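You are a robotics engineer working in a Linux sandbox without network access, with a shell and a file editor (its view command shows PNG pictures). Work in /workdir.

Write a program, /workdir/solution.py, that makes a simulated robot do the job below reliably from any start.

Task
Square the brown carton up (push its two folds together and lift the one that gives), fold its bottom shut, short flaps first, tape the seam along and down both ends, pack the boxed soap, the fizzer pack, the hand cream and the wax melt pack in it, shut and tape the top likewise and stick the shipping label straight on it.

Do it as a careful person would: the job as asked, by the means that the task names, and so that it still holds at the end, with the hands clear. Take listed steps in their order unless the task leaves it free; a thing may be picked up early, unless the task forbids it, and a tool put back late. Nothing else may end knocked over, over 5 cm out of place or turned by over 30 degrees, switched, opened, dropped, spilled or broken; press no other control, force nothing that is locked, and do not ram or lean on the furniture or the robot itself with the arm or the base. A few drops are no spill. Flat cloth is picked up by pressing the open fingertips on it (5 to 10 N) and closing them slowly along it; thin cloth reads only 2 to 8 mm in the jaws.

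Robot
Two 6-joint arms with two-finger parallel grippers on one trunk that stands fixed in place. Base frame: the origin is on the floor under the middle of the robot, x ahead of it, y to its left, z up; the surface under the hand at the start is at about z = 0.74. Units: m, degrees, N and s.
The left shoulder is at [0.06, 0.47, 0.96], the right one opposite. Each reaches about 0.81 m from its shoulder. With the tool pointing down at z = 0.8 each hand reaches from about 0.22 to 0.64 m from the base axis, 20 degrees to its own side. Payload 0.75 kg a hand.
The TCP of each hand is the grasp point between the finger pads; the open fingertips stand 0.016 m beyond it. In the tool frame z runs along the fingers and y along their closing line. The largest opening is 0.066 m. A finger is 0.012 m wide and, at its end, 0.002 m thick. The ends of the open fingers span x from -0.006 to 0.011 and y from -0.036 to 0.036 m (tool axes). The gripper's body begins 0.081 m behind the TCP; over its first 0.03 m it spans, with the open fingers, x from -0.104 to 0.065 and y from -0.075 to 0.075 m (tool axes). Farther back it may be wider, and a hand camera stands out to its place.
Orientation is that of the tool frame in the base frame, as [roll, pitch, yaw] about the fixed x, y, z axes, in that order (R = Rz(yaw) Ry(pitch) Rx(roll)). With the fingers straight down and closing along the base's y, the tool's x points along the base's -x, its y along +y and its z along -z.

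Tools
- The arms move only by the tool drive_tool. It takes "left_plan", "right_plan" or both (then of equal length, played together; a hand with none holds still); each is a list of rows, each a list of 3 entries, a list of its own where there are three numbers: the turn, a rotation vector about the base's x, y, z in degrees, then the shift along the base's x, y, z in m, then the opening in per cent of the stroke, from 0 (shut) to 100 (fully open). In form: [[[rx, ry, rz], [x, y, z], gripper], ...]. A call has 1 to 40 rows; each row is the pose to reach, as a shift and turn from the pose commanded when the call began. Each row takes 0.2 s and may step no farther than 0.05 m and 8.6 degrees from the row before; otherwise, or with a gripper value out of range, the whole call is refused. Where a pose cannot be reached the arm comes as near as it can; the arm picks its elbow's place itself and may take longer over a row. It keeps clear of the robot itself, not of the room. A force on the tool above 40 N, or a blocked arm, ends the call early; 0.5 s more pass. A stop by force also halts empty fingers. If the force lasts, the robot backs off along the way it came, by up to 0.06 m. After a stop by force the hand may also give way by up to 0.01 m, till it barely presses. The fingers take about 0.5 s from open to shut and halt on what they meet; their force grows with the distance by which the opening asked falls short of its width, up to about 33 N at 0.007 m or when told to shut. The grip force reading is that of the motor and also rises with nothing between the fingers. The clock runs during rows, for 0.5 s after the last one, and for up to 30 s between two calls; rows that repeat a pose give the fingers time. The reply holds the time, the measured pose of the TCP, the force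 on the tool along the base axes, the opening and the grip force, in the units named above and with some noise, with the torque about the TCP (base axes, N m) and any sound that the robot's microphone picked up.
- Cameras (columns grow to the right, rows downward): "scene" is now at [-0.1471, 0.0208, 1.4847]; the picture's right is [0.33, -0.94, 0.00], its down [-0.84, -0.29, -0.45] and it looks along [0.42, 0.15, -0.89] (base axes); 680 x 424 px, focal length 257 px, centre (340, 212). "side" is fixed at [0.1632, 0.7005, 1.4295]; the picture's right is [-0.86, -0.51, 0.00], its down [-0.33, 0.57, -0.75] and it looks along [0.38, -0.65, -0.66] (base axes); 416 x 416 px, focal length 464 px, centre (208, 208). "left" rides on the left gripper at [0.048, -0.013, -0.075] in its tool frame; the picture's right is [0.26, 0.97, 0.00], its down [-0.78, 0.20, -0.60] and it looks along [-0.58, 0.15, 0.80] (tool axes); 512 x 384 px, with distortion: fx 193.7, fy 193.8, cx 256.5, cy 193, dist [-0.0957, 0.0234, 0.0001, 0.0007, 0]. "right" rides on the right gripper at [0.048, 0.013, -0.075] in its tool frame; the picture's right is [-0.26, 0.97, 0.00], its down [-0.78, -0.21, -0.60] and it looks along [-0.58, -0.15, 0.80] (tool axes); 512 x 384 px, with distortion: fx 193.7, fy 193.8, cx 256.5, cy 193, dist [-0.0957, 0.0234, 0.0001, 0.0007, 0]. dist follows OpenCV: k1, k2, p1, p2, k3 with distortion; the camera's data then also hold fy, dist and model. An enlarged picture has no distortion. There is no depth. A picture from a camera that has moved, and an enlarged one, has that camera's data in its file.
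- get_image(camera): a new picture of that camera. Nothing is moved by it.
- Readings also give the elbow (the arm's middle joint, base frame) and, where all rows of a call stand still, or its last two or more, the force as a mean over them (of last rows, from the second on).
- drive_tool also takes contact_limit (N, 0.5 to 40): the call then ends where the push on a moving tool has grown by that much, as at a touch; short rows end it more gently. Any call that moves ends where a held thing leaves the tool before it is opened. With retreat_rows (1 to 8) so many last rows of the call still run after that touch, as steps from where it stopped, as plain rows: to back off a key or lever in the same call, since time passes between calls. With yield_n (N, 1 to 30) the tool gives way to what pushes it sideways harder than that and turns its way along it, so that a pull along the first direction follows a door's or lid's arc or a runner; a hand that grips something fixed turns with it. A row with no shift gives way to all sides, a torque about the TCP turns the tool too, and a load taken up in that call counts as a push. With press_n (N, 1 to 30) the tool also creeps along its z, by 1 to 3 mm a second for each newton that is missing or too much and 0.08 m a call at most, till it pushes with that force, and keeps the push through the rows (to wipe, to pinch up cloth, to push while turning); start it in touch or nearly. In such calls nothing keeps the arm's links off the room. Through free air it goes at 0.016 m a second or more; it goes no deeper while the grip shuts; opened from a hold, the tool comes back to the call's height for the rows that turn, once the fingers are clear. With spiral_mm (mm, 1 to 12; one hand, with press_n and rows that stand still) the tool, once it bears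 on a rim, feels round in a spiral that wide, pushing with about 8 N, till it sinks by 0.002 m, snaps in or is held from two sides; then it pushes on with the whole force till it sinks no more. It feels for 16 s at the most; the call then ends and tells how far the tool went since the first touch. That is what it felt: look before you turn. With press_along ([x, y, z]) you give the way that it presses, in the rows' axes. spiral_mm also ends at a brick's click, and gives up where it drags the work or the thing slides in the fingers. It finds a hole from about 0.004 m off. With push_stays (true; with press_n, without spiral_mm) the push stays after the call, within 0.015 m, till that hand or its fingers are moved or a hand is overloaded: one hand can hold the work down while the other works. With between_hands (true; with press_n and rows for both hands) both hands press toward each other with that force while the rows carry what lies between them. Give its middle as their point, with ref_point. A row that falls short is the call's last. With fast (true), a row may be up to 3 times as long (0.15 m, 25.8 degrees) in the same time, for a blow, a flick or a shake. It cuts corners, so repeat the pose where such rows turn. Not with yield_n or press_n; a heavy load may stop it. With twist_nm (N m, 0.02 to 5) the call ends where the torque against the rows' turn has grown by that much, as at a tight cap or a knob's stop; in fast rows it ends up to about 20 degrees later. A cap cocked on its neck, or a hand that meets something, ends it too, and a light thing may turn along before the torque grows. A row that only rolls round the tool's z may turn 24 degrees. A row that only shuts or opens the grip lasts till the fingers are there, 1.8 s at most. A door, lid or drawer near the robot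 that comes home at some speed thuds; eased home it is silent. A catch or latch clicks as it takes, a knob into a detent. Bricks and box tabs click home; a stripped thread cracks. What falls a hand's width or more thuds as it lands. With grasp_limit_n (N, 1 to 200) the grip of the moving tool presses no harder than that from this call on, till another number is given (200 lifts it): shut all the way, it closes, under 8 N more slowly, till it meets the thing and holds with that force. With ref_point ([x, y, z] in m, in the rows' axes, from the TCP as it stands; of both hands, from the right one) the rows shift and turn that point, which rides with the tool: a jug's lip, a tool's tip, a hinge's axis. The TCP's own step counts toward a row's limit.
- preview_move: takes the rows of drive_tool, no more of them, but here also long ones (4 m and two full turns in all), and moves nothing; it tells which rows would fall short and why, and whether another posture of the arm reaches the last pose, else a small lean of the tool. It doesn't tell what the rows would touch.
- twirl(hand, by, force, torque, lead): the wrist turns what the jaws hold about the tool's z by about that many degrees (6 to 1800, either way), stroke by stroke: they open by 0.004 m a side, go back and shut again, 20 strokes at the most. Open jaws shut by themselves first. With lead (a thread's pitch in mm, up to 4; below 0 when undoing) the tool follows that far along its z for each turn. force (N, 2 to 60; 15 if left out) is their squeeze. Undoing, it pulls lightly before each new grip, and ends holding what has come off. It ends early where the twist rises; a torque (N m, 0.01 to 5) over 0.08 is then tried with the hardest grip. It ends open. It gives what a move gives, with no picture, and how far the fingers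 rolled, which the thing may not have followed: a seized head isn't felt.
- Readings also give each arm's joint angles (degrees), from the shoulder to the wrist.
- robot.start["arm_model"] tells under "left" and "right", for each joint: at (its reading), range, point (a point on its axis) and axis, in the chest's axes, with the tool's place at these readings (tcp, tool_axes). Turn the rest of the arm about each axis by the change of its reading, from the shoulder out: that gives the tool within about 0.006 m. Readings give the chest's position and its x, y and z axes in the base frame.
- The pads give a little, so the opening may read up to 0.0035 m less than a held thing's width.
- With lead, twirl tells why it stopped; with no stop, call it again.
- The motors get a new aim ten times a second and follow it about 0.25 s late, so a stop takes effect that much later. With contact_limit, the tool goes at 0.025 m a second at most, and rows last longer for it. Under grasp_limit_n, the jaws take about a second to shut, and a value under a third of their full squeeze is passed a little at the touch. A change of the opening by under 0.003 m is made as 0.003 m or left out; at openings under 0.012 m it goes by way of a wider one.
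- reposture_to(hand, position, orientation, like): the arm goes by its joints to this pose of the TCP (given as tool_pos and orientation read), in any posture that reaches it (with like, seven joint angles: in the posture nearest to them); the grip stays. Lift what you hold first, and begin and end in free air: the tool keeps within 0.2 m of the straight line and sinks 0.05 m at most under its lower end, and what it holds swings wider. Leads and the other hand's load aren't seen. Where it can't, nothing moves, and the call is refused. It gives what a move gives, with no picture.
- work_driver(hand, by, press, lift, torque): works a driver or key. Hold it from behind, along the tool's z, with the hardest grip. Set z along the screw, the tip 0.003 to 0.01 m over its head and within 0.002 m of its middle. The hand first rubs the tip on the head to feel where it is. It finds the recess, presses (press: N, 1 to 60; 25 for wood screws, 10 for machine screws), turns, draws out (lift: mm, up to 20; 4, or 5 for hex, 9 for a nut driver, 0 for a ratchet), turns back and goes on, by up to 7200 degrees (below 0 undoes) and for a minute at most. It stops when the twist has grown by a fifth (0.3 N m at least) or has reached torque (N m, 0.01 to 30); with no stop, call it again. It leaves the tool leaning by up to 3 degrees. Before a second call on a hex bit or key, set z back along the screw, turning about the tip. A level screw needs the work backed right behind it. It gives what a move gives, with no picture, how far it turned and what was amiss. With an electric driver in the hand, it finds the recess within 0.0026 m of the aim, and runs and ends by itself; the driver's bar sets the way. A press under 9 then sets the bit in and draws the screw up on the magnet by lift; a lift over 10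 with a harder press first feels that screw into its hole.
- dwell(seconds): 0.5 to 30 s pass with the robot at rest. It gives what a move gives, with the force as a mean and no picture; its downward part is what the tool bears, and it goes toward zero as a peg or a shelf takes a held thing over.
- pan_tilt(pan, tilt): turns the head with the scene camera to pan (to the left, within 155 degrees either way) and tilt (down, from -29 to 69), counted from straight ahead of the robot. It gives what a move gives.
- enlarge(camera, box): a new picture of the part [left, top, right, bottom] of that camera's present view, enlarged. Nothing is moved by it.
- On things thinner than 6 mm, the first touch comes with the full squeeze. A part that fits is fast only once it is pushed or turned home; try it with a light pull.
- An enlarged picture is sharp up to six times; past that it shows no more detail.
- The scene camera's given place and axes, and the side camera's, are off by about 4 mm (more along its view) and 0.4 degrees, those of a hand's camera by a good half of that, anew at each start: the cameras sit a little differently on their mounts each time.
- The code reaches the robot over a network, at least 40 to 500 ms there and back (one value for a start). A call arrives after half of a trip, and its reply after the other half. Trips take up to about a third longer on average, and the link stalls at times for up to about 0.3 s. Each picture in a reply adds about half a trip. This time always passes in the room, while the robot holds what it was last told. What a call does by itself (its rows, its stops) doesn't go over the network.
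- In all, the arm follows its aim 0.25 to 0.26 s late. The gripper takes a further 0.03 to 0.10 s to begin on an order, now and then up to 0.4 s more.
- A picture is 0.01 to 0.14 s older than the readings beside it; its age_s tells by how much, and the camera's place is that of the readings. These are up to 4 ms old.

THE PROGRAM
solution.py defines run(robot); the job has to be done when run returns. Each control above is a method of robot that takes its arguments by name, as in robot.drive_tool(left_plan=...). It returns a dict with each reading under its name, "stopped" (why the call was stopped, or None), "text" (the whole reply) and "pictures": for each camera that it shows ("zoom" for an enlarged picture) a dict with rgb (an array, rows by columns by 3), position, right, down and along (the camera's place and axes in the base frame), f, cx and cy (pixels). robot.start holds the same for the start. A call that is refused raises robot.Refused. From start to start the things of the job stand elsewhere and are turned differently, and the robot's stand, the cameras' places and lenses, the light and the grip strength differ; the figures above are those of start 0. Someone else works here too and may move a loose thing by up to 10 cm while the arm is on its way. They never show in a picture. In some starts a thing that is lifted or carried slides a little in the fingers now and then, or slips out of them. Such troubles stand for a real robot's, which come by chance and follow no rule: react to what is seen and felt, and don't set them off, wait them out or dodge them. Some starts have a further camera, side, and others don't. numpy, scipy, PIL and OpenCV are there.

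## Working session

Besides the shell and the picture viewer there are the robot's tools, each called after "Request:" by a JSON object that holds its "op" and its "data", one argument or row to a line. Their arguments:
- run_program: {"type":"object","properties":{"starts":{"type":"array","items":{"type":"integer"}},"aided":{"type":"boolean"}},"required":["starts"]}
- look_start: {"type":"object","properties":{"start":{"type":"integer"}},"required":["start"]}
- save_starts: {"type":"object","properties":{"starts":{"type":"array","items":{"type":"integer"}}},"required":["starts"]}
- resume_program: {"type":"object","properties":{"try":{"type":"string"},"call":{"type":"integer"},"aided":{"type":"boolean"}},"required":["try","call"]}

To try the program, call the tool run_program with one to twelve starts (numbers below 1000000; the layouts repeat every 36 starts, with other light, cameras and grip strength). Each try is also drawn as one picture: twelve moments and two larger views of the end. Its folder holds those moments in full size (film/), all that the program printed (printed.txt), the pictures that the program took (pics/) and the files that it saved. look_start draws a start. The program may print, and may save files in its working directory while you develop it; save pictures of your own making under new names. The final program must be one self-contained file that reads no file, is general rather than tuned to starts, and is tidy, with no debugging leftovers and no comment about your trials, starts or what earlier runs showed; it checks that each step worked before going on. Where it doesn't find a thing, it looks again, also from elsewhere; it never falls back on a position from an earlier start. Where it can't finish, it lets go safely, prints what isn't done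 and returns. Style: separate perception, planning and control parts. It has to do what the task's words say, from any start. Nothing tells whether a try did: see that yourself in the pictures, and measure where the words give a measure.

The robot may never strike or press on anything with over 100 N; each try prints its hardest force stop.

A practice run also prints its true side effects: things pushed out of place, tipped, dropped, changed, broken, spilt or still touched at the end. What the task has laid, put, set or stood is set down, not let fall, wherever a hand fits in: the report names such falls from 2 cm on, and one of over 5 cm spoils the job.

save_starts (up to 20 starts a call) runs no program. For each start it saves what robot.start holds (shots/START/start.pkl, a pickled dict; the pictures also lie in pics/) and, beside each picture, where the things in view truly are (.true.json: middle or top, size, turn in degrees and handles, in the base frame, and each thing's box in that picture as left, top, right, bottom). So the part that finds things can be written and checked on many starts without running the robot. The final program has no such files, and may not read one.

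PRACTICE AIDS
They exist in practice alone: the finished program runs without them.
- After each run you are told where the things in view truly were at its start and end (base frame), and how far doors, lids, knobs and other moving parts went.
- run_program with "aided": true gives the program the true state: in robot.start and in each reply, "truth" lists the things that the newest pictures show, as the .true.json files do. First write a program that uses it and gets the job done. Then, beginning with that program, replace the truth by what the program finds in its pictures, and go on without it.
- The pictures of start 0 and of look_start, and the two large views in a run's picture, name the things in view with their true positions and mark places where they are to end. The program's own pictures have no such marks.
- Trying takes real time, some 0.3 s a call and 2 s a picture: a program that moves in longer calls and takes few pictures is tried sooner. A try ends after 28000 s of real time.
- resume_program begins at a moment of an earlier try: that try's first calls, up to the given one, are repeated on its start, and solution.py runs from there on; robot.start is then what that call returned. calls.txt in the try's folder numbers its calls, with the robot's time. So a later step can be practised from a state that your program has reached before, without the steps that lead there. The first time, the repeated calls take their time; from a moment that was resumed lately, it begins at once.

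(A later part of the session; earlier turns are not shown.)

```bash
cd /workdir && cat src/planning.py src/control.py
```

```text
from routes import *
import functools
import itertools

# ======================================================================
# Planning: where the work is done, and the ways there
# ======================================================================

STIFFNESS = 700.0  # N/m of an arm, roughly
ROOM = 0.012  # a margin with which a plan is taken at once
PARK = np.array([-25.0, -15, 100, 0, 85, -25])
SEAM_YAW = 45.0
GUN_SWIVEL = 57.0  # the tilt of the fingers on the tape gun at which its handle lies against the hand
PACK_PLACES = {"boxed soap": (-0.046, -0.032), "fizzer pack": (-0.046, 0.036), "hand cream": (0.046, -0.038),
               "wax melt pack": (0.046, 0.03)}  # along and across the carton
WRIST_BEND = {"left": 1, "right": -1}  # for the squeeze


class Bench:
    """What is known of the things on the bench; a thing that is held or packed is not listed."""

    def __init__(self, things, edge):
        self.things, self.edge = things, edge
        packs = [things[name] for name in PACKS]
        things["board"], things["feeder"] = board(packs), feeder(things["label"])
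        side = max(0.38, things["board"].blocks()[0].skin(1)[:, 1].max() + 0.02)
        things["unknown"] = Thing([span((0.4, 1), (side, 1), (TABLE, 0.84)), span((0.66, 1), (side + 0.04, 1), (TABLE, 0.97)),
                                   span((0.8, 1), (-0.3, 0.2), (TABLE, 1.05))], np.zeros(3), np.eye(3))

    def floor_at(self, point):
        """The height of the board, or off it of the table."""
        under = np.r_[point[:2], TABLE + BOARD / 2]
        return TABLE + BOARD * (self.things["board"].blocks()[0].distance(under) < 0)

    def solids(self, *left_out):
        """The blocks of all things but the named ones."""
        return all_blocks(thing for name, thing in self.things.items() if name not in left_out) + [ROBOT_PLATE]


def clearance(points, blocks):
    """The least distance of points from blocks, up to 0.1 m."""
    middle = points.mean(0)
    least, radius = 0.1, np.linalg.norm(points - middle, axis=1).max()
    for block in blocks:
        if block.distance(middle) - radius < least:
            least = min(least, block.distance(points).min())
    return least


def skin_of(blocks, spacing=0.015):
    return np.vstack([block.skin(spacing) for block in blocks])


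@functools.lru_cache(None)
def hand_skin(opening):
    return [skin_of(parts, 0.018) for parts in hand_parts(opening / 100 * STROKE)]


def arm_clearance(hand, q, opening, blocks, load=None):
    """How far an arm, and the points of its load in tool axes, are from blocks, and the hand's body from the table."""
    p, R, joints, _ = arm_chain(hand, q)
    body, fingers = (p + points @ R.T for points in hand_skin(round(opening)))
    points = np.vstack([body, fingers] + ([] if load is None else [p + load @ R.T]))
    return min(body[:, 2].min() - TABLE, clearance(points, blocks), clearance(np.linspace(*joints[2:4], 8), blocks) - 0.035)


def posture_for(hand, waypoint, bend=1):
    return nearest_posture(hand, within_reach(hand, *waypoint[:2]), waypoint[1], np.array([0, 0, 0, 0, 900.0 * bend, 0]))


def margin(hand, waypoints, blocks, load=None, bend=1):
    """How far a hand stays, at waypoints, from its limits and from blocks."""
    least = 0.1
    for p, R, opening, push in waypoints:
        wrist = p - WRIST_TO_TCP * R[:, 2] - shoulder(hand)
        spare = REACH - max(norm(wrist), norm(wrist + push / STIFFNESS))
        if spare < 0:
            return spare - 0.05
        q = posture_for(hand, (p, R), bend)
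        angles = min(joint_margin(q) - 3, abs(q[4]) - 12)
        least = min(least, 2 * spare, 0.002 * angles, arm_clearance(hand, q, opening, blocks, load))
    return least


def rows_margin(rows, blocks, bends=None):
    return min(margin(hand, waypoints, blocks, bend=bends[hand] if bends else 1) for hand, waypoints in route_of(rows).items())


def choose(options, margins, enough=ROOM):
    """The first option whose margins, of which there is a series, are all enough; else the one with the most."""
    best, most = None, -np.inf
    for option in options:
        least = np.inf
        for value in margins(option):
            least = min(least, value)
            if least <= most:
                break
        if least > most + 0.001:
            best, most = option, least
        if most >= enough:
            break
    return best, most


def spots(xs, ys, yaws, liked, liked_yaw):
    """Places (x, y) and yaws on a grid, those nearest to the liked ones first."""
    options = [(np.array([x, y]), yaw) for x, y, yaw in itertools.product(xs, ys, yaws)]
    return sorted(options, key=lambda o: norm(o[0] - liked[:2]) + 0.002 * abs(o[1] - liked_yaw))


def carton_clearance(carton, blocks):
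    return clearance(skin_of(carton.blocks(), 0.03), blocks)


def tube_from(carton):
    """Where the opened carton is to lie, so that the right hand reaches far enough over it."""
    crease, left = lower_crease(carton, -1), carton.axes[:, 0]
    return lying_carton(crease + (LENGTH / 2 - np.clip(crease[1] + 0.015, 0, 0.12)) * left, carton.yaw, 90)


def plan_opening(bench):
    """Where the flat carton is slid to be squared up."""
    now, blocks, floors = bench.things["carton"], bench.solids("carton"), dict.fromkeys(HANDS, 0.0)
    ground = blocks[:-1]

    def margins(flat):
        tube = tube_from(flat)
        yield margin("right", [right_fold(flat, 2, 0.003, 0.012), overfolding(tube, 135)], ground)
        yield margin("left", [left_stop(flat, 0.001, 0.012), left_stop(flat, 0.03, 0.012)], ground)
        yield rows_margin([opening(flat, floors, 30, 20, 0), opening(flat, floors, 80, 8, 0), sliding(flat)], ground)
        yield min(carton_clearance(flat, ground), carton_clearance(tube, blocks)) + 0.004
        yield carton_clearance(between(now, flat, 0.5), ground) + ROOM

    nearest = max(0.33, bench.edge + 0.07)
    options = spots(nearest + 0.015 * np.arange(6), np.arange(-0.1, 0.17, 0.015), (90, 83, 97, 76),
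                    np.array([nearest, min(now.place[1], 0.07)]), 90)
    return choose((lying_carton(spot, yaw, 2) for spot, yaw in options), margins)


def gun_margins(tool, tilt, blocks):
    """Margins for taking the gun up from where it lies."""
    grasp = gun_grasp(tool, tilt)
    yield margin("left", [grasp, raised(grasp, 0.05 * Z)], blocks)


def drag_tilt(hand, *poses):
    """How far a hand has to lean to reach the top of a thing in each of its poses; None if it cannot."""
    for tilt in range(20, 61, 5):
        if margin(hand, [dragging(hand, pose, tilt, 0, -12 * Z) for pose in poses], []) > 0.006:
            return tilt
    return None


def gun_options(bench, may_drag=True):
    """Poses in which the gun lies or to which it can be dragged, each with a tilt for taking it and a margin."""
    now, blocks = bench.things["gun"], bench.solids("gun", "carton")
    places = spots(np.arange(0.46, 0.66, 0.02), np.arange(-0.16, 0.07, 0.02), (0, 10, 20), now.place, 0)
    options = []
    for tool in [now] + [now.moved(np.r_[spot, now.place[2]], rot_z(angle) @ now.axes) for spot, angle in places if may_drag]:
        rooms = {tilt: min(gun_margins(tool, tilt, blocks)) for tilt in (50, 40, 30)}
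        way = np.inf
        if tool is not now and max(rooms.values()) > 0:
            way = min(clearance(skin_of(between(now, tool, part).blocks()), blocks) for part in (0.5, 1))
            way = way if drag_tilt("right", now, tool) else 0
        options += [(tool, tilt, min(room, way)) for tilt, room in rooms.items() if min(room, way) > 0]
    return options


def plan_gun(options, carton):
    """The option of gun_options to use beside the standing carton."""
    blocks = carton.folded(90, 45).blocks()

    def margins(option):
        tool, tilt, room = option
        yield room
        yield clearance(skin_of(tool.blocks()), blocks) - 0.01
        yield from gun_margins(tool, tilt, blocks)
        if tool is not options[0][0] and drag_tilt("right", tool):
            yield margin("right", [dragging("right", tool, drag_tilt("right", tool))], blocks)

    return choose(options, margins)


def usual_hold():
    """How the gun hangs in the left hand."""
    tool = gun(np.zeros(3), np.eye(3))
    return in_hand(tool, *gun_grasp(tool, GUN_SWIVEL)[:2])


def in_hand(thing, p, R):
    return thing.moved(R.T @ (thing.place - p), R.T @ thing.axes)


def plan_standing(bench, shut):
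    """Where the lying carton is stood up, with its lower flaps shut or not."""
    lying, blocks = bench.things["carton"], bench.solids("carton")
    lasting = bench.solids("carton", "gun", *(PACKS if shut else ()))[:-1]
    guns, held = gun_options(bench), usual_hold()
    load = skin_of(held.blocks(), 0.025)

    def margins(carton):
        yield margin("right", [holding_shut(carton, 0.07, 0, 16, 45), holding_shut(carton, 0.07, 0.07)], blocks)
        yield carton_clearance(carton.folded(0, -60 * shut), blocks) - 0.005
        yield rows_margin([short_flaps(carton, 0), long_flaps(carton, -60 * shut), long_flaps(carton, 90)], blocks)
        yield min(carton_clearance(rolled(lying, carton, angle), blocks[:-1]) for angle in (40, 60, 75))
        yield margin("right", [rolling(lying, carton, angle) for angle in (45, 90)], blocks)
        yield margin("left", [taping(carton, held, -0.145, -0.06, 90), taping(carton, held, 0.14, -0.058, 33),
                              taping(carton, held, 0.16, -0.05, 58)], lasting, load)
        yield plan_gun(guns, carton)[1]

    nearest = max(0.335, bench.edge + 0.085)
    options = spots(nearest + 0.015 * np.arange(5), np.arange(-0.09, 0.13, 0.015), (SEAM_YAW,), np.array([nearest, 0.06]), SEAM_YAW)
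    return choose((standing_carton(spot, yaw, 90 * shut) for spot, yaw in options), margins)


def plan_lying(bench):
    """Where the carton, standing with its taped bottom up, is laid down."""
    standing, blocks = bench.things["carton"], bench.solids("carton")[:-1]

    def margins(lying):
        poses = [tipped(standing, lying, carried, angle, 0) for carried, angle in ((1, 90), (1, 60), (1, 0), (0.5, 0))]
        for pose in poses:
            yield rows_margin([squeezing(pose), squeezing(pose, 0.02)], blocks, WRIST_BEND)
        yield margin("right", [rolling(lying, standing, 0)], blocks)
        yield min(carton_clearance(pose, blocks) for pose in poses)

    nearest = max(0.335, bench.edge + 0.07)
    options = spots(nearest + 0.015 * np.arange(6), np.arange(-0.06, 0.2, 0.015), (90, 80, 70, 100), np.array([nearest, 0.09]), 90)
    return choose((lying_carton(spot, yaw, 90, [[0] * 4, [90] * 4]) for spot, yaw in options), margins)


def plan_view(hand, point, facing, blocks):
    """A pose from which a hand's camera sees a point, best of all from the side of a direction."""
    options = [touch(point - distance * axes[:, 2], axes, 100) for swing in (0, 30, -30, 60, -60) for tilt in (45, 30, 60)
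               for distance in (0.14, 0.2) for spin in (0, 180) for axes in [tilted(rot_z(swing) @ -facing, tilt) @ rot_z(spin)]]
    return choose(options, lambda option: [margin(hand, [option], blocks)], 0.025)


def plan_pack_grasp(item, blocks):
    """A waypoint from which the left hand takes a pack, and the pack's pose in the shut hand."""
    size = 2 * item.parts[0].half
    sides = [k for k in range(3) if size[k] < 0.055 and abs(item.axes[2, k]) < 0.5]
    options = sorted(itertools.product(sides, (1, -1), (25, 12, 35), (0, 8, -8, 15, -15), (0, 10, -10, 20, -20)),
                     key=lambda o: abs(o[2] - 25) + 2 * abs(o[3]) + 1.2 * abs(o[4]))

    def margins(option):
        grasp = pack_grasp(item, *option)
        yield margin("left", [grasp, raised(grasp, 0.04 * Z)], blocks)

    option, room = choose(options, margins, 0.005)
    return (pack_grasp(item, *option), in_hand(item, *pack_grasp(item, *option[:3])[:2])), room


def plan_pack_drag(item, blocks):
    """A place, nearer to the left shoulder, from which a pack can be taken."""
    inward = unit(on_table(shoulder("left")) - on_table(item.place))
    options = [item.shifted(distance * rot_z(swing) @ inward, 0) for distance in (0.04, 0.06, 0.08, 0.11, 0.14) for swing in (0, 25, -25)]

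    def margins(goal):
        yield min(clearance(skin_of(between(item, goal, part).blocks()) + 0.01 * Z, blocks) for part in (0.3, 0.6, 1))
        yield plan_pack_grasp(goal, blocks)[1]

    return choose(options, margins, 0.005)


def plan_pack_place(name, held, carton, blocks):
    """The waypoints that bring a held pack down to its place in the carton, and its pose there."""
    end, side = PACK_PLACES[name]
    along, aside = np.sign(end) * carton.axes[:, 0], np.sign(side) * carton.axes[:, 1]
    across = held.axes[:, np.abs(held.axes[1]).argmax()]
    longest = held.axes[:, 0] * np.sign(held.axes[0, 0] * -1 + held.axes[2, 0] * 0.3)
    flat = np.column_stack([along, np.cross(Z, along), Z]) @ np.column_stack(
        [longest, across * np.sign(across[1]), np.cross(longest, across * np.sign(across[1]))]).T
    middle = carton.at(np.array([end, side, CARD / 2 - SHORT_HINGE]))

    def lowered(lean, pitch):
        R = turn(np.cross(aside, Z), lean) @ turn(np.cross(Z, along), pitch) @ flat
        item = held.moved(middle + np.abs((R @ held.axes)[2]) @ held.parts[0].half * Z, R @ held.axes)
        p = item.place - R @ held.place
        inward = carton.place - middle
        inward[2] = 0
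        return [(p + height * Z + part * inward, R, None, 0 * Z) for height, part in ((0.2, 0.45), (0.08, 0.25), (0.03, 0), (0, 0))]

    def margins(waypoints):
        yield margin("left", [(p, R, 75, push) for p, R, _, push in waypoints], blocks)

    waypoints, room = choose((lowered(lean, pitch) for pitch in (0, 10, 20, -10, 30) for lean in (16, 22)), margins, 0.004)
    return (waypoints, held.moved(middle + np.abs((flat @ held.axes)[2]) @ held.parts[0].half * Z, flat @ held.axes)), room


def lifted(q, angle):
    """A posture with the whole arm swung up at the shoulder."""
    return q - angle * np.eye(6)[1]


def plan_transit(hand, start, goal, opening, blocks, load=None):
    """Postures through which an arm gets from one posture to another without touching blocks."""
    def room(q):
        p, R = forward(hand, q)
        return min(arm_clearance(hand, q, opening, blocks, load), (p + R @ TIP)[2] - TABLE)

    ends = np.array([start, goal])
    rooms = np.array([room(start), room(goal)])

    def margins(way):
        for a, b in zip([start] + way, way):
            for q in np.linspace(a, b, int(np.abs(b - a).max() / 5) + 2)[1:]:
                allowed = np.minimum(rooms - 0.003 + 0.001 * np.abs(q - ends).max(1), 0.025).min()
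                yield room(q) - allowed

    ways = [[goal]]
    for angle in (8, 16, 28):
        ways += [[lifted(start, angle), goal], [lifted(goal, angle), goal], [lifted(start, angle), lifted(goal, angle), goal]]
    ways += [[lifted(start, angle), PARK, lifted(goal, angle), goal] for angle in (0, 16, 28)]
    return choose(ways, margins, 0)
from geometry import *

# ======================================================================
# Control: soft arms with friction
# ======================================================================

DEADBAND = np.array([0.17, 0.62, 0.40, 0.06, 0.10, 0.18])  # degrees a joint trails its command
SAG = np.array([0.0, 2.5, 1.2, 0.0, 0.0, 0.0])  # degrees for each metre of the hand's lever
HAND_MASS_CENTRE = np.array([-0.01, 0.0, -0.10])
GIVE = np.array([0.76, 0.30, 0.25, 0.9, 0.4, 2.7])  # degrees a joint yields to a N m
NO_PUSH = np.zeros(3)
STRAIGHT_WRIST = 15.0


class Arms:
    """Moves the hands along true poses, allowing for zero errors, sag and friction of the joints."""

    def __init__(self, robot):
        self.robot = robot
        self.reply = robot.start
        self.zero = {h: np.zeros(6) for h in HANDS}
        self.grip = {h: 100.0 for h in HANDS}
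        self.load = {h: (0.0, np.zeros(3)) for h in HANDS}
        self.point = {h: np.zeros(3) for h in HANDS}  # where the hand pushes, in tool axes
        self.aim, self.sent, self.lean, self.trim, self.push = {}, {}, {}, {}, {}
        for h in HANDS:
            self.adopt(h, sagging=True)

    # ---- readings

    def read_pose(self, hand):
        axes = Rotation.from_euler("xyz", self.reply[hand + "_orientation"], degrees=True).as_matrix()
        return np.array(self.reply[hand + "_tool_pos"]), axes

    def read_joints(self, hand):
        q = np.delete(self.reply[hand + "_joint angles"], 2)
        options = postures(hand, *self.read_pose(hand))
        best = min(options, key=lambda o: np.abs(o - q).sum(), default=q)
        return best if np.abs(best - q).max() < 1 else q

    def joints(self, hand):
        return self.read_joints(hand) + self.zero[hand]

    def pose(self, hand):
        return forward(hand, self.joints(hand))

    def aimed(self, hand):
        return forward(hand, self.aim[hand])

    def width(self, hand):
        return self.reply[hand + "_grip_width"]

    def force(self, hand):
        return np.array(self.reply[hand + "_force"])

    # ---- commands

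    def sag(self, hand, q):
        p, R = forward(hand, q)
        weight, centre = self.load[hand]
        return (SAG * jacobian(hand, q, p + R @ HAND_MASS_CENTRE)[2]
                + GIVE * weight * jacobian(hand, q, p + R @ centre)[2])

    def adopt(self, hand, sagging=False):
        """Take the measured pose for the commanded one."""
        q = self.read_joints(hand)
        self.aim[hand] = q + self.zero[hand]
        self.sent[hand] = q + self.sag(hand, q) if sagging else q
        self.lean[hand] = np.zeros(6)
        self.trim[hand] = np.zeros(6)
        self.push[hand] = np.zeros(3)

    def command_rows(self, hand, path):
        """For each step of a path: joints to command, grip, joints aimed at, side of the friction, push."""
        rows = [(self.sent[hand], self.grip[hand], self.aim[hand], self.lean[hand], self.push[hand])]
        for q, grip, push in path:
            lean = np.clip(rows[-1][3] + (q - rows[-1][2]) / 0.05, -1, 1)
            p, R = forward(hand, q)
            give = GIVE * (push @ jacobian(hand, q, p + R @ self.point[hand])[:3])
            allowance = self.sag(hand, q) + DEADBAND * lean + self.trim[hand] + give
            rows.append((q - self.zero[hand] + allowance, grip, q, lean, push))
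        return rows

    @staticmethod
    def smoothed(rows):
        """Split rows that step too far, or change the allowance for friction and load too fast."""
        out = {h: [] for h in rows}
        for i in range(1, len(next(iter(rows.values())))):
            parts = 1
            for h in rows:
                a, b = rows[h][i - 1], rows[h][i]
                (p0, R0), (p1, R1) = forward(h, a[0]), forward(h, b[0])
                parts = max(parts, norm(p1 - p0) / 0.045, norm(rotvec(R1 @ R0.T)) / 8,
                            np.abs(b[0] - b[2] - a[0] + a[2]).max() / 0.65)
            parts = int(np.ceil(parts))
            for h in rows:
                a, b = rows[h][i - 1], rows[h][i]
                out[h] += [(a[0] + t * (b[0] - a[0]), b[1], a[2] + t * (b[2] - a[2]), b[3], b[4])
                           for t in np.arange(1, parts + 1) / parts]
        return out

    def play(self, paths, hold=1, **options):
        """Run paths {hand: [(joints, grip, push)]} together; False if the robot ended them early."""
        count = max(len(path) for path in paths.values()) + hold
        rows = self.smoothed({h: self.command_rows(h, path + path[-1:] * (count - len(path)))
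                              for h, path in paths.items()})
        for first in range(0, len(next(iter(rows.values()))), 40):
            plans = {}
            for h in rows:
                p0, R0 = forward(h, self.sent[h])
                poses = [(*forward(h, row[0]), row[1]) for row in rows[h][first:first + 40]]
                plans[h + "_plan"] = [[rotvec(R @ R0.T).tolist(), (p - p0).tolist(), float(grip)] for p, R, grip in poses]
            self.reply = self.robot.drive_tool(**plans, **options)
            for h in rows:
                self.sent[h], self.grip[h], self.aim[h], self.lean[h], self.push[h] = rows[h][first:first + 40][-1]
            if self.reply["stopped"] or "out of reach" in self.reply["text"]:
                for h in rows:
                    self.adopt(h)
                return False
        return True

    def line_paths(self, routes, step, swing):
        """Joint paths along straight lines through routes {hand: [(position, axes, grip, push)]}; None keeps a value."""
        now = {h: (*self.aimed(h), self.grip[h], self.push[h]) for h in routes}
        paths = {h: [] for h in routes}
        for i in range(max(len(route) for route in routes.values())):
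            goal = {}
            for h, route in routes.items():
                given = tuple(route[min(i, len(route) - 1)]) + (None, None, None)
                goal[h] = [now[h][k] if given[k] is None else given[k] for k in range(4)]
            turns = {h: rotvec(goal[h][1] @ now[h][1].T) for h in routes}
            count = max(max(norm(goal[h][0] - now[h][0]) / step, norm(turns[h]) / swing) for h in routes)
            count = max(1, int(np.ceil(count - 1e-6)))
            for h in routes:
                for part in np.arange(1, count + 1) / count:
                    like = paths[h][-1][0] if paths[h] else self.aim[h]
                    p, push = (now[h][k] + part * (goal[h][k] - now[h][k]) for k in (0, 3))
                    R = turn(turns[h], part) @ now[h][1]
                    paths[h].append((nearest_posture(h, within_reach(h, p, R), R, like), goal[h][2], push))
            now = goal
        return paths

    def move(self, step=0.03, swing=6.0, hold=1, left=None, right=None, **options):
        routes = {h: route for h, route in zip(HANDS, (left, right)) if route is not None}
        return self.play(self.line_paths(routes, step, swing), hold, **options)

    def joint_path(self, hand, start, end, grip):
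        samples = [start + t * (end - start) for t in np.linspace(0, 1, 120)]
        poses = [forward(hand, q) for q in samples]
        path, last = [], 0
        for i in range(1, len(samples) - 1):
            (p0, R0), (p1, R1) = poses[last], poses[i + 1]
            if norm(p1 - p0) > 0.03 or np.trace(R1 @ R0.T) < 1 + 2 * cosd(6) or np.abs(samples[i + 1] - samples[last]).max() > 10:
                path.append((samples[i], grip, NO_PUSH))
                last = i
        return path + [(end, grip, NO_PUSH)]

    def bend_over(self, hand, q):
        """Take the wrist through its straight position, which rows cannot follow, to the joint angles q."""
        row = self.command_rows(hand, [(q, self.grip[hand], NO_PUSH)])[-1]
        p, R = forward(hand, row[0])
        self.reply = self.robot.reposture_to(hand=hand, position=p.tolist(), like=np.insert(row[0], 2, 0).tolist(),
                                             orientation=Rotation.from_matrix(R).as_euler("xyz", degrees=True).tolist())
        self.sent[hand], self.grip[hand], self.aim[hand], self.lean[hand], self.push[hand] = row

    def travel(self, left=None, right=None, hold=1, bend=1):
        """Move by the joints through routes of poses (position, axes[, grip]) or of joint angles."""
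        paths = {}
        for h, route in zip(HANDS, (left, right)):
            if route is None:
                continue
            q, grip, paths[h] = self.aim[h], self.grip[h], []
            for goal in route:
                if isinstance(goal, np.ndarray):
                    end = goal
                else:
                    end = nearest_posture(h, goal[0], goal[1], np.array([0, 0, 0, 0, 900.0 * bend, 0]))
                    grip = goal[2] if len(goal) > 2 else grip
                paths[h] += self.joint_path(h, q, end, grip)
                q = end
        for h, path in paths.items():
            straight = [i for i, step in enumerate(path[:-1]) if abs(step[0][4]) < STRAIGHT_WRIST]
            if straight:
                if straight[0] > 0 and not self.play({h: path[:straight[0]]}, 0):
                    return False
                self.bend_over(h, path[straight[-1] + 1][0])
                paths[h] = path[straight[-1] + 1:]
        return self.play(paths, hold)

    def settle(self, *hands, tolerance=0.0013, tries=3):
        """In free air, trim the commands until the hands stand where they were sent.

        A joint that has to go back passes its goal a little, so that it comes to rest from the same side as before.
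        """
        for _ in range(tries):
            paths = {}
            for h in hands:
                if norm(self.pose(h)[0] - self.aimed(h)[0]) > tolerance:
                    error = self.aim[h] - self.joints(h)
                    error[np.abs(error) < 0.04] = 0
                    self.trim[h] = self.trim[h] + np.clip(error, -1.5, 1.5)
                    beyond = self.aim[h] + 0.15 * np.sign(error) * (error * self.lean[h] <= 0)
                    paths[h] = [(q, self.grip[h], NO_PUSH) for q in (beyond, beyond, self.aim[h])]
            if not paths or not self.play(paths):
                break
```

```bash
cd /workdir && cat dev/h.py dev/p dev/l dev/t; nproc; free -g
```

```text
"""dev harness: counts calls, keeps the truth, saves the job between steps"""
import sys,os,pickle,io,time,json
sys.path.insert(0,'/workdir/src'); sys.path.insert(0,'/workdir/dev')
import numpy as np
np.set_printoptions(precision=3, suppress=True, linewidth=200)
import worker,finding,fitting,planning
from worker import *
class Tap:
    def __init__(s,robot,n=0): s.r=robot; s.n=n; s.start=robot.start; s.Refused=robot.Refused; s.truth={}; s.fresh={}; s.note(robot.start); s.log=open('dev.log','a')
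    def note(s,r):
        s.fresh={t['name']:t for t in r.get('truth') or []}; s.truth.update(s.fresh)
    def say(s,*a): print(f'[{s.n}]',*a,file=s.log,flush=True)
    def __getattr__(s,k):
        if k.startswith('__'): raise AttributeError(k)
        def f(**kw):
            s.n+=1; r=getattr(s.r,k)(**kw); s.note(r)
            if k not in('enlarge','get_image'):
                odd=[l[:140] for l in r['text'].split('\n') if l and not l.startswith(('clock','left_','right_','chest','head','left joints','right joints','stops so far'))]
                if odd: s.say(k,odd)
            return r
        return f
class P(pickle.Pickler):
    def persistent_id(s,o): return 'robot' if isinstance(o,Tap) else None
def save(job,name):
    with open(name+'.pkl','wb') as f: P(f).dump((job,job.robot.n))
    job.robot.say('SAVED',name)
def load(path,tap):
    u=pickle.Unpickler(open(path,'rb')); u.persistent_load=lambda _:tap; job,n=u.load()
    if tap is not None:
        tap.n=n
        if 'left_tool_pos' in tap.start: job.arms.reply=tap.start
    return job
def fmt(t): return f'({t.place[0]:.3f},{t.place[1]:.3f},{t.place[2]:.3f} y{t.yaw:.1f})'+(f' sh{t.shear:.0f} fl{t.flaps[1].round().astype(int).tolist()}' if isinstance(t,Carton) else '') if isinstance(t,Thing) else str(t)
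def true_state(tap,name):
    T=tap.fresh
    if name=='carton':
        o=[f"{T['brown carton']['centre']} y{T['brown carton']['yaw']} t{T['brown carton']['tilt']}"] if 'brown carton' in T else []
        return ' '.join(o+sorted(''.join(w[:1] if i else w[:2] for i,w in enumerate(n.split()[2:]))+f"={t['now']:.0f}" for n,t in T.items() if 'now' in t and abs(t['now'])>.5 and 'back wall' not in n))
    t=T.get({'gun':'red tape gun','label':'shipping label'}.get(name,name))
    if not t: return ''
    c=np.array(t['centre'])+(rot_z(t['yaw'])@np.array([.037,.009,0]) if name=='gun' else 0)
    return f"{c} y{t['yaw']} t{t['tilt']}"
def instrument(tap):
    bf=finding.best_fit
    def best_fit(fits,least):
        r=bf(fits,least); tap.say('  fit',np.round(sorted([f[1] for f in fits])[::-1][:3],2),fmt(r)); return r
    ch=worker.checked
    def checked(plan,what,*a):
        o=plan[0]; tap.say('  plan',what,round(plan[1]*1000),fmt(o) if isinstance(o,Thing) else ''); return ch(plan,what,*a)
    pt=planning.plan_transit
    def plan_transit(hand,*a):
        r=pt(hand,*a)
        if r[1]<0 or len(r[0])>1: tap.say('  transit',hand,len(r[0]),round(r[1]*1000))
        return r
    for m in list(sys.modules.values()):
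        if getattr(m,'__file__','') and '/workdir/src' in str(m.__file__):
            for k,v in(('best_fit',best_fit),('checked',checked),('plan_transit',plan_transit)):
                if hasattr(m,k): setattr(m,k,v)
    pl=Arms.play; trace=open('trace.log','a')
    def play(s,paths,*a,**k):
        r=pl(s,paths,*a,**k); mm=lambda v:str((np.array(v)*1000).round(1).tolist()).replace(' ','')
        print(f'[{tap.n}]',*[f"{h[0].upper()} p{mm(s.pose(h)[0])} lag{mm(s.aimed(h)[0]-s.pose(h)[0])} push{s.push[h].round().astype(int).tolist()} F{s.force(h).round().astype(int).tolist()} w{s.width(h)*1000:.0f}".replace(', ',',') for h in paths],'|',true_state(tap,'carton'),file=trace,flush=True); return r
    Arms.play=play
    si=Worker.sight; os.makedirs('sg',exist_ok=True)
    def sight(s,view):
        r=si(s,view); v=copy.copy(view); v.rgb=cv2.imencode('.png',view.rgb)[1]
        pickle.dump((v,s.cast[view.camera],r.screens,dict(s.things),dict(s.held),{h:s.arms.pose(h) for h in HANDS},dict(tap.truth),list(tap.fresh)),open(f'sg/{tap.n}.pkl','wb')); return r
    Worker.sight=sight
    tr=Worker.track
    def track(s,name,*h):
        r=tr(s,name,*h); tap.say(' track',name,f'{r*1000:.0f}',fmt(s.things[name]),'| true',true_state(tap,name)); return r
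    Worker.track=track
    sk=Worker.seek
    def seek(s,name,*a):
        r=sk(s,name,*a); tap.say(' seek',name,fmt(r),'| true',true_state(tap,name)); return r
    Worker.seek=seek
import traceback
def drive(robot,folder=None,first=0,last=99):
    """run steps first..last-1; with folder, resume from its state after step first-1"""
    import job as J
    tap=Tap(robot); instrument(tap)
    job=load(f'/workdir/runs/{folder}/s{first}.pkl',tap) if folder else J.Job(tap)
    if folder:
        for k,v in vars(J.Job(tap)).items() if 0 else dict(attempt=0).items(): vars(job).setdefault(k,v)
    if folder and 'left_tool_pos' not in tap.start: job.wait(.5)
    for i,(name,step) in list(enumerate(job.steps()))[first:last]:
        tap.say('==',i,name)
        try: step()
        except Exception as e:
            print('FAILED',i,name,repr(e),'call',tap.n); tap.say('FAILED',traceback.format_exc(limit=-3)); save(job,'failed'); return
        save(job,f's{i+1}')
    print('done',tap.n)
#!/bin/bash
# run stdin as python with dev helpers
rm -f /tmp/a.png
( echo "import sys; sys.path[:0]=['/workdir/dev']; from v import *; from ed import sub,between as betw,stub,note"; cat ) | python -
#!/bin/bash
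# l RUN [from [to]] : compact dev.log
d=$(ls -d /workdir/runs/$1* | head -1)
awk -v a=${2:-0} -v b=${3:-9999} '{n=substr($1,2)+0} /^\[/ && n>=a && n<=b' $d/dev.log | grep -v -E '  fit|heard: (rip, )*rip.\]$|SAVED|transit' | sed -E 's/np.float64//g; s/ +/ /g; s/array//g' | cut -c1-${W:-150}
#!/bin/bash
d=$(ls -d /workdir/runs/$1* | head -1)
awk -v a=${2:-0} -v b=${3:-9999} '{n=substr($1,2)+0} n>=a && n<=b' $d/trace.log | cut -c1-${W:-200}
2
               total        used        free      shared  buff/cache   available
Mem:               3           0           3           0           0           3
Swap:              0           0           0
```

```bash
cd /workdir && cat src/finding.py src/fitting.py; cat dev/v.py; dev/l 075 249 400 | head -70
```

```text
from fitting import *

# ======================================================================
# Perception: finding the things of the job
# ======================================================================

CARTON_SEEN, THING_SEEN = 0.12, 0.55  # the least support for a fit
PACK_ATTITUDES = [np.eye(3), turn(X, 90), turn(Y, 90)]


def best_fit(fits, least):
    """The thing of the fit (thing, support) with the most support, or None if that is too little."""
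    thing, support = max(fits, key=lambda fit: fit[1], default=(None, 0))
    return thing if support >= least else None


def find_flat_carton(sights, others):
    return best_fit([search(sights, lying_carton((0.37, 0.05), 90, 2), 0.2, 40, others, keep=6)], CARTON_SEEN)


def find_carton(sights, others, guesses):
    """The carton, in one of the guessed states and not far from the guessed place."""
    fits = [search(sights, guess, reach, swing, others) for guess in guesses for reach, swing in ((0.015, 6), (0.12, 24))]
    return best_fit(fits, CARTON_SEEN)


def find_gun(sights, others):
    hubs = blobs(sights[0], "red", GUN_HEIGHT + 0.026, 0.0008)[:4]
    return best_fit([search(sights, gun(hub - 0.026 * Z, np.eye(3)), 0.02, 180, others, keep=1) for hub in hubs], THING_SEEN)


def find_label(sights, others):
    spots = blobs(sights[0], "white", FEEDER_TOP, 0.002)[:4]
    return best_fit([search(sights, label(spot, np.eye(3)), 0.035, 90, others, keep=2) for spot in spots], THING_SEEN)


def find_pack(name, sights, others, floor_at, attitudes=PACK_ATTITUDES[:1]):
    """A pack that rests, in one of the attitudes, at the height floor_at(place)."""
    fits = []
    for axes in attitudes:
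        height = np.abs(axes[2]) @ PACKS[name]
        for spot in blobs(sights[0], name, TABLE + BOARD / 2 + 0.7 * height, 0.0005)[:3]:
            fits.append(search(sights, pack(name, np.r_[spot[:2], floor_at(spot) + height / 2], axes), 0.016, 90, others, keep=1))
    return best_fit(fits, THING_SEEN)


def find_bench_edge(sight):
    """How far ahead the bench top begins, or at least is seen to."""
    x, y = np.meshgrid(np.arange(0.15, 0.33, 0.002), np.linspace(-0.1, 0.25, 30))
    level = np.median(sight.view.sample(np.dstack([x, y, np.full_like(x, TABLE)]))[..., 0], 0)
    return float(x[0, level < 0.7 * np.median(level[-15:])].max(initial=0.15))


def fit_angle(sights, make, angles, others):
    """The angle for which the thing make(angle) fits best."""
    def score(angle, blur):
        match = Match(sights, make(angle), others)
        return (match.edge_support(blur=blur)[0] - CARTON_SEEN) * match.count

    rough = max(angles, key=lambda angle: score(angle, 0.002))
    return float(max(rough + np.arange(-2, 2.1, 1.0), key=lambda angle: score(angle, 0.001)))


def fit_shear(sights, carton, others, angles):
    return carton.changed(shear=fit_angle(sights, carton.changed, angles, others))


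def fit_flaps(sights, carton, others, walls, angles):
    """The carton with the upper flaps of a pair of walls as the sights show them: both at one angle, then each near that."""
    def with_flaps(chosen, angle):
        flaps = carton.flaps.copy()
        flaps[1, list(chosen)] = angle
        return carton.changed(flaps=flaps)

    common = fit_angle(sights, lambda angle: with_flaps(walls, angle), angles, others)
    carton = with_flaps(walls, common)
    for wall in walls:
        carton = with_flaps([wall], fit_angle(sights, lambda angle: with_flaps([wall], angle), common + grid(21, 3), others))
    return carton


def tape_cover(sights, carton, others):
    """How much of the near wall's, the top's and the far wall's stretch of the seam shows tape; nan where unseen."""
    top, end = LONG_HINGE + CARD / 2 + 0.001, LENGTH / 2 + CARD + 0.001
    down, along = top - np.linspace(0.008, 0.034, 14), np.linspace(-0.105, 0.105, 43)
    cover = []
    for x, z in ((-end, down), (along, top), (end, down)):
        points = carton.place + np.vstack([np.column_stack(np.broadcast_arrays(x, y, z)) for y in (-0.008, 0.008)]) @ carton.axes.T
        shown = np.array([sight.shown(points, carton.blocks() + others) for sight in sights])
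        taped = np.array([sight.read("tape", points, np.zeros((1, 3)), 0.001)[0] > 0.5 for sight in sights])
        cover.append((shown & taped).any(0).sum() / shown.any(0).sum() if shown.any(0).sum() > 8 else np.nan)
    return np.array(cover)
from vision import *
from things import *

# ======================================================================
# Perception: fitting the shapes of things to pictures
# ======================================================================

COLOURS = {  # a hue as seen from that of the bench: its direction, the tolerance of that, its least and greatest distance
    "boxed soap": (-94, 14, 0.35, 3), "fizzer pack": (139, 15, 0.55, 3), "hand cream": (50, 15, 0.4, 3),
    "wax melt pack": (82, 16, 0.5, 3), "red": (7, 19, 0.45, 3), "tape": (-65, 16, 0.17, 3), "white": (127, 24, 0.22, 0.56)}
FAINT = 0.012  # slope of the logarithm of brightness below which an edge fades out


def shades(rgb):
    """Logarithms of red and of blue against green, and of green."""
    level = np.log(np.asarray(rgb, np.float32) + 8)
    return np.concatenate([level[..., ::2] - level[..., 1:2], level[..., 1:2]], -1)


def bench_shade(views):
    """The shade of the bench top, which tells a camera's colour cast and exposure."""
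    x, y = np.meshgrid(np.linspace(0.3, 0.65, 40), np.linspace(-0.15, 0.3, 40))
    points = np.dstack([x, y, np.full_like(x, TABLE)])
    colours = np.vstack([view.sample(points)[view.inside(view.project(points))] for view in views])
    return np.median(shades(colours[colours.max(1) > 60]), 0)


def blurred(image, sigma):
    return cv2.GaussianBlur(image, (0, 0), sigma) if sigma > 0.4 else image


class Sight:
    """What a picture shows of edges and colours; screens are the blocks of the arms in front of its camera."""

    def __init__(self, view, cast, screens=()):
        self.view, self.screens, self.cache = view, list(screens), {}
        smooth = blurred(view.rgb.astype(np.float32), 0.7)
        shade = shades(smooth) - cast
        hue = shade[..., :2] @ [1, 1j]
        self.hue, self.tint, self.light = np.degrees(np.angle(hue)), np.abs(hue), shade[..., 2]
        self.clear = np.ones(smooth.shape[:2], np.float32)
        if view.camera in HANDS:
            dark = cv2.morphologyEx((view.rgb.max(2) < 60).astype(np.uint8), cv2.MORPH_OPEN, np.ones((9, 9)))
            self.clear -= cv2.dilate(dark, np.ones((7, 7)))
        gx, gy = (cv2.Scharr(np.log(smooth + 20), -1, *order, scale=1 / 32) for order in ((1, 0), (0, 1)))
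        xx, yy, xy = (gx * gx).mean(2), (gy * gy).mean(2), (gx * gy).mean(2)
        self.slopes = np.dstack([xx - yy, 2 * xy]) * (self.clear / (2 * blurred(xx + yy, 2.0) + FAINT ** 2))[..., None]

    def field(self, colour, blur):
        """A colour's mask, or without a colour the edges as vectors of twice their angle, blurred by some pixels."""
        sigma = 2 ** (np.round(2 * np.log2(max(blur, 0.3))) / 2)
        if (colour, sigma) not in self.cache:
            if colour is None:
                image = (blurred(self.slopes, sigma) - blurred(self.slopes, 3 * sigma + 6)) * np.hypot(1, sigma / 1.5)
            else:
                direction, tolerance, least, most = COLOURS[colour]
                mask = (np.abs(wrap(self.hue - direction)) < tolerance) & (self.tint > least) & (self.tint < most)
                if colour == "white":
                    mask &= self.light > 0.05
                image = blurred(mask * self.clear, sigma)
            self.cache[colour, sigma] = image.astype(np.float32)
        return self.cache[colour, sigma]

    def shown(self, points, blocks):
        """Which points are in the picture and hidden by none of the blocks."""
        pixels = self.view.project(points)
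        shown = self.view.inside(pixels, 2)
        shown[shown] = self.clear[tuple(pixels[shown].astype(int).T[::-1])] > 0
        for block in blocks + self.screens:
            shown[shown] = ~block.hides(points[shown], self.view.place)
        return shown

    def read(self, colour, points, shifts, blur):
        """A field's values at the points, for each of the shifts; the blur is in metres."""
        own = ((points - self.view.place) @ self.view.axes).astype(np.float32)
        moves = (shifts @ self.view.axes).astype(np.float32)
        column, row = self.view.pixels_of(*(own[:, k] + moves[:, k, None] for k in range(3)))
        image = self.field(colour, blur * self.view.focal[0] / np.linalg.norm(own, axis=1).mean())
        return cv2.remap(image, column - 0.5, row - 0.5, cv2.INTER_LINEAR)


class Match:
    """How well some sights show a thing, near a given pose."""

    def __init__(self, sights, thing, others=(), spacing=0.005):
        blocks = thing.blocks()
        hiding = blocks + list(others)
        points, directions = (np.vstack(k) for k in zip(*[block.edges(spacing) for block in blocks]))
        self.centre, self.lines, self.patches = thing.place, [], []
        self.radius = np.linalg.norm(points - thing.place, axis=1).max()
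        for sight in sights:
            shown = sight.shown(points, hiding)
            if shown.any():
                self.lines.append((sight, points[shown], directions[shown]))
            for block in blocks:
                if block.colour:
                    self.patches += self.colour_samples(sight, block, hiding, 1.5 * spacing)
        self.count = sum(len(line[1]) for line in self.lines)

    @staticmethod
    def colour_samples(sight, block, hiding, spacing):
        """Points that should show a block's colour (1), and points just outside its outline that should not (-1)."""
        eye, skin, halo = sight.view.place, block.skin(spacing), block.grown(0.005).edges(spacing)[0]
        halo = halo[~block.grown(0.002).hides(2 * halo - eye, eye)]
        samples = [(sight, points[sight.shown(points, hiding)], block.colour, sign) for points, sign in ((skin, 1), (halo, -1))]
        return [sample for sample in samples if len(sample[1])]

    def turned(self, points, G):
        return self.centre + (points - self.centre) @ G.T

    def edge_support(self, shifts=np.zeros((1, 3)), G=np.eye(3), blur=0.001):
        total = np.zeros(len(shifts))
        for sight, points, directions in self.lines:
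            points = self.turned(points, G)
            run = (sight.view.project(points + 0.001 * directions @ G.T) - sight.view.project(points)) @ [1, 1j]
            across = -(run / np.maximum(np.abs(run), 1e-9)) ** 2
            slopes = sight.read(None, points, shifts, blur)
            total += slopes.reshape(len(shifts), -1) @ np.column_stack([across.real, across.imag]).astype(np.float32).ravel()
        return total / max(self.count, 1)

    def colour_support(self, shifts=np.zeros((1, 3)), G=np.eye(3), blur=0.001):
        support = np.zeros(len(shifts))
        for sight, points, colour, sign in self.patches:
            count = sum(len(patch[1]) for patch in self.patches if patch[3] == sign)
            support += sign * sight.read(colour, self.turned(points, G), shifts, blur).sum(1) / count
        return support

    def support(self, *pose):
        return self.edge_support(*pose) + 0.5 * self.colour_support(*pose)


def grid(reach, step):
    return np.arange(-round(reach / step), round(reach / step) + 1) * step


def best_poses(match, plane, reach, swing, step, keep=1):
    """The shifts and turns in a plane (axes) that fit best, out of a grid with that step."""
    shifts = np.stack(np.meshgrid(grid(reach, step), grid(reach, step)), -1).reshape(-1, 2) @ plane[:, :2].T
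    angles = grid(swing, np.degrees(1.3 * step / match.radius))
    scores = np.array([match.support(shifts, turn(plane[:, 2], angle), 0.7 * step) for angle in angles])
    poses = []
    for _ in range(keep):
        i, j = np.unravel_index(scores.argmax(), scores.shape)
        poses.append((shifts[j], angles[i]))
        scores[max(i - 3, 0):i + 4, np.linalg.norm(shifts - shifts[j], axis=1) < 3.5 * step] = -np.inf
    return poses


def refine(sights, thing, others=(), plane=np.eye(3), step=0.002):
    """The pose near the given one that fits best, with its support."""
    while step > 0.0002:
        match = Match(sights, thing, others)
        (shift, angle), = best_poses(match, plane, 3 * step, np.degrees(3.9 * step / match.radius), step)
        thing, step = thing.shifted(shift, angle, plane[:, 2]), step / 2.5
    return thing, float(Match(sights, thing, others).support()[0])


def search(sights, thing, reach, swing, others=(), plane=np.eye(3), keep=3):
    """The pose within a reach (m) and a swing (degrees) of the given one that fits best, with its support."""
    step = float(np.clip(reach / 12, 0.002, 0.005))
    poses = best_poses(Match(sights, thing, others, spacing=0.012), plane, reach, swing, step, keep) + [(0 * Z, 0)]
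    return max((refine(sights, thing.shifted(shift, angle, plane[:, 2]), others, plane, 0.6 * step) for shift, angle in poses),
               key=lambda fit: fit[1])


def blobs(sight, colour, height, least):
    """Where patches of a colour, larger than an area, lie if they are at that height; the largest first."""
    count, _, stats, middles = cv2.connectedComponentsWithStats((sight.field(colour, 2) > 0.5).astype(np.uint8))
    places = sight.view.on_plane(middles[1:], height * Z)
    areas = stats[1:, cv2.CC_STAT_AREA] * (np.linalg.norm(places - sight.view.place, axis=1) / sight.view.focal[0]) ** 2
    return [places[i] for i in np.argsort(-areas) if areas[i] > least]
"""v.py run n [n..]: the sights of these calls with the things as believed at the next sight (overlay); sg(run,n) loads one"""
import sys,glob; sys.path.insert(0,'/workdir/dev')
from h import *
from off import draw,show
def folder(run): return glob.glob(f'/workdir/runs/{int(run):03d}_*')[0] if str(run).isdigit() else f'/workdir/runs/{run}'
def sg(run,n):
    v,cast,screens,things,held,poses,truth,fresh=pickle.load(open(f'{folder(run)}/sg/{n}.pkl','rb')); v.rgb=cv2.imdecode(v.rgb,1)
    cast=np.r_[cast,4.8][:3]; s=Sight(v,cast,screens); s.things,s.held,s.poses,s.truth,s.fresh=things,held,poses,truth,fresh; return s
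def calls(run): return sorted(int(os.path.basename(f)[:-4]) for f in glob.glob(f'{folder(run)}/sg/*.pkl'))
def over(v,things,scale=1,im=None,col=(0,255,0)):
    B=all_blocks(things); P=np.vstack([b.edges(.005)[0] for b in B]); vis=~np.any([b.hides(P,v.place) for b in B],0)
    return draw(v,P[vis],scale,col,im)
def rest(s,*out): return all_blocks(t for n,t in s.things.items() if n not in out+('unknown',))
if __name__=='__main__':
    run=sys.argv[1]; ims=[]; C=calls(run)
    for a in sys.argv[2:]:
        n=int(a.rstrip('p')); s=sg(run,n); later=[c for c in C if c>n+2]; t=sg(run,later[0]) if later else s
        T=[x for k,x in t.things.items() if k not in('unknown','board','feeder')]+[x[1].moved(s.poses[h][0]+s.poses[h][1]@x[1].place,s.poses[h][1]@x[1].axes) for h,x in t.held.items() if x and s.held[h]]
        ims.append(draw(s.view,np.zeros((1,3))) if a.endswith('p') else over(s.view,T))
    show(ims)
[249] == 9 pack the four things
[250] plan take the hand cream 13 
[254] track hand cream 4 (0.494,0.247,0.764 y72.2) | true [0.5 0.241 0.764] y70.0 t0
[254] plan take the hand cream 13 
[256] pack width 0.0347
[257] plan put the hand cream in 2 
[262] hold off 0.003999166630318608
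[263] track carton 3 (0.334,0.081,0.793 y49.0) sh91 fl[0, 0, -56, -60] | true [0.392, 0.023, 0.792] y-132.0 t90 batf=-56 frbf=90 frtf=-62 lebf=90 lew=
[263] plan put the hand cream in 5 
[265] lag [-0.004 0.001 -0.012]
[269] packed off [-4.971 -4.799 0. ]
[269] plan take the wax melt pack 10 
[272] track wax melt pack 0 (0.530,0.346,0.761 y70.2) | true [0.538 0.339 0.761] y70.0 t0
[272] plan take the wax melt pack 10 
[274] pack width 0.0511
[275] plan put the wax melt pack in 3 
[280] hold off 0.006155254418200075
[281] track carton 1 (0.334,0.081,0.793 y48.8) sh91 fl[0, 0, -56, -60] | true [0.393, 0.022, 0.792] y-132.0 t90 babf=90 batf=-56 frtf=-62 lebf=90 letf
[281] plan put the wax melt pack in 4 
[283] lag [-0.002 0. -0.012]
[287] packed off [-0.141 2.348 0. ]
[287] plan take the fizzer pack 20 
[292] track fizzer pack 1 (0.604,0.316,0.767 y70.4) | true [0.612 0.308 0.767] y70.0 t0
[292] plan take the fizzer pack 20 
[294] pack width 0.0412
[295] plan put the fizzer pack in 5 
[300] hold off 0.003120000000000001
[301] track carton 2 (0.335,0.081,0.793 y49.1) sh91 fl[0, 0, -56, -60] | true [0.393, 0.022, 0.792] y-132.0 t90 babf=90 batf=-56 frtf=-62 letf=-1 lew=
[301] plan put the fizzer pack in 5 
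[303] lag [ 0.001 0.001 -0.002]
[307] packed off [1.589 5.799 0. ]
[307] plan take the boxed soap 7 
[314] track boxed soap 1 (0.570,0.218,0.763 y70.6) | true [0.576 0.211 0.763] y70.0 t0
[314] plan take the boxed soap 5 
[316] pack width 0.0497
[317] plan put the boxed soap in 6 
[322] hold off 0.004585193561890389
[323] track carton 3 (0.333,0.082,0.793 y48.8) sh91 fl[0, 0, -56, -60] | true [0.391, 0.023, 0.792] y-132.0 t90 batf=-56 frbf=90 frtf=-62 letf=-1 lew=
[323] plan put the boxed soap in 5 
[325] lag [0.001 0. 0. ]
[329] packed off [ 2.281 -0.873 0. ]
[329] == 10 fold the short top flaps
[333] track carton 1 (0.334,0.083,0.793 y48.8) sh91 fl[0, 0, -56, -60] | true [0.391, 0.023, 0.792] y-132.0 t90 batf=-56 frtf=-62 lebf=90 letf=-1 lew=
[342] seek carton (0.332,0.081,0.793 y48.9) sh90 fl[87, 80, -56, -56] | true [0.391, 0.023, 0.792] y-132.0 t90 batf=-56 frbf=90 frtf=-62 lebf=90 letf=
[342] == 11 fold the long top flaps
[345] track carton 2 (0.333,0.082,0.793 y48.7) sh90 fl[87, 80, -56, -56] | true [0.391, 0.023, 0.792] y-132.0 t90 babf=90 batf=-56 frbf=90 frtf=-62 le
[349] lag [([ 0.006, -0.003, -0.007]), ([-0.02 , 0.012, -0.004])]
[349] FAILED Traceback (most recent call last):
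```

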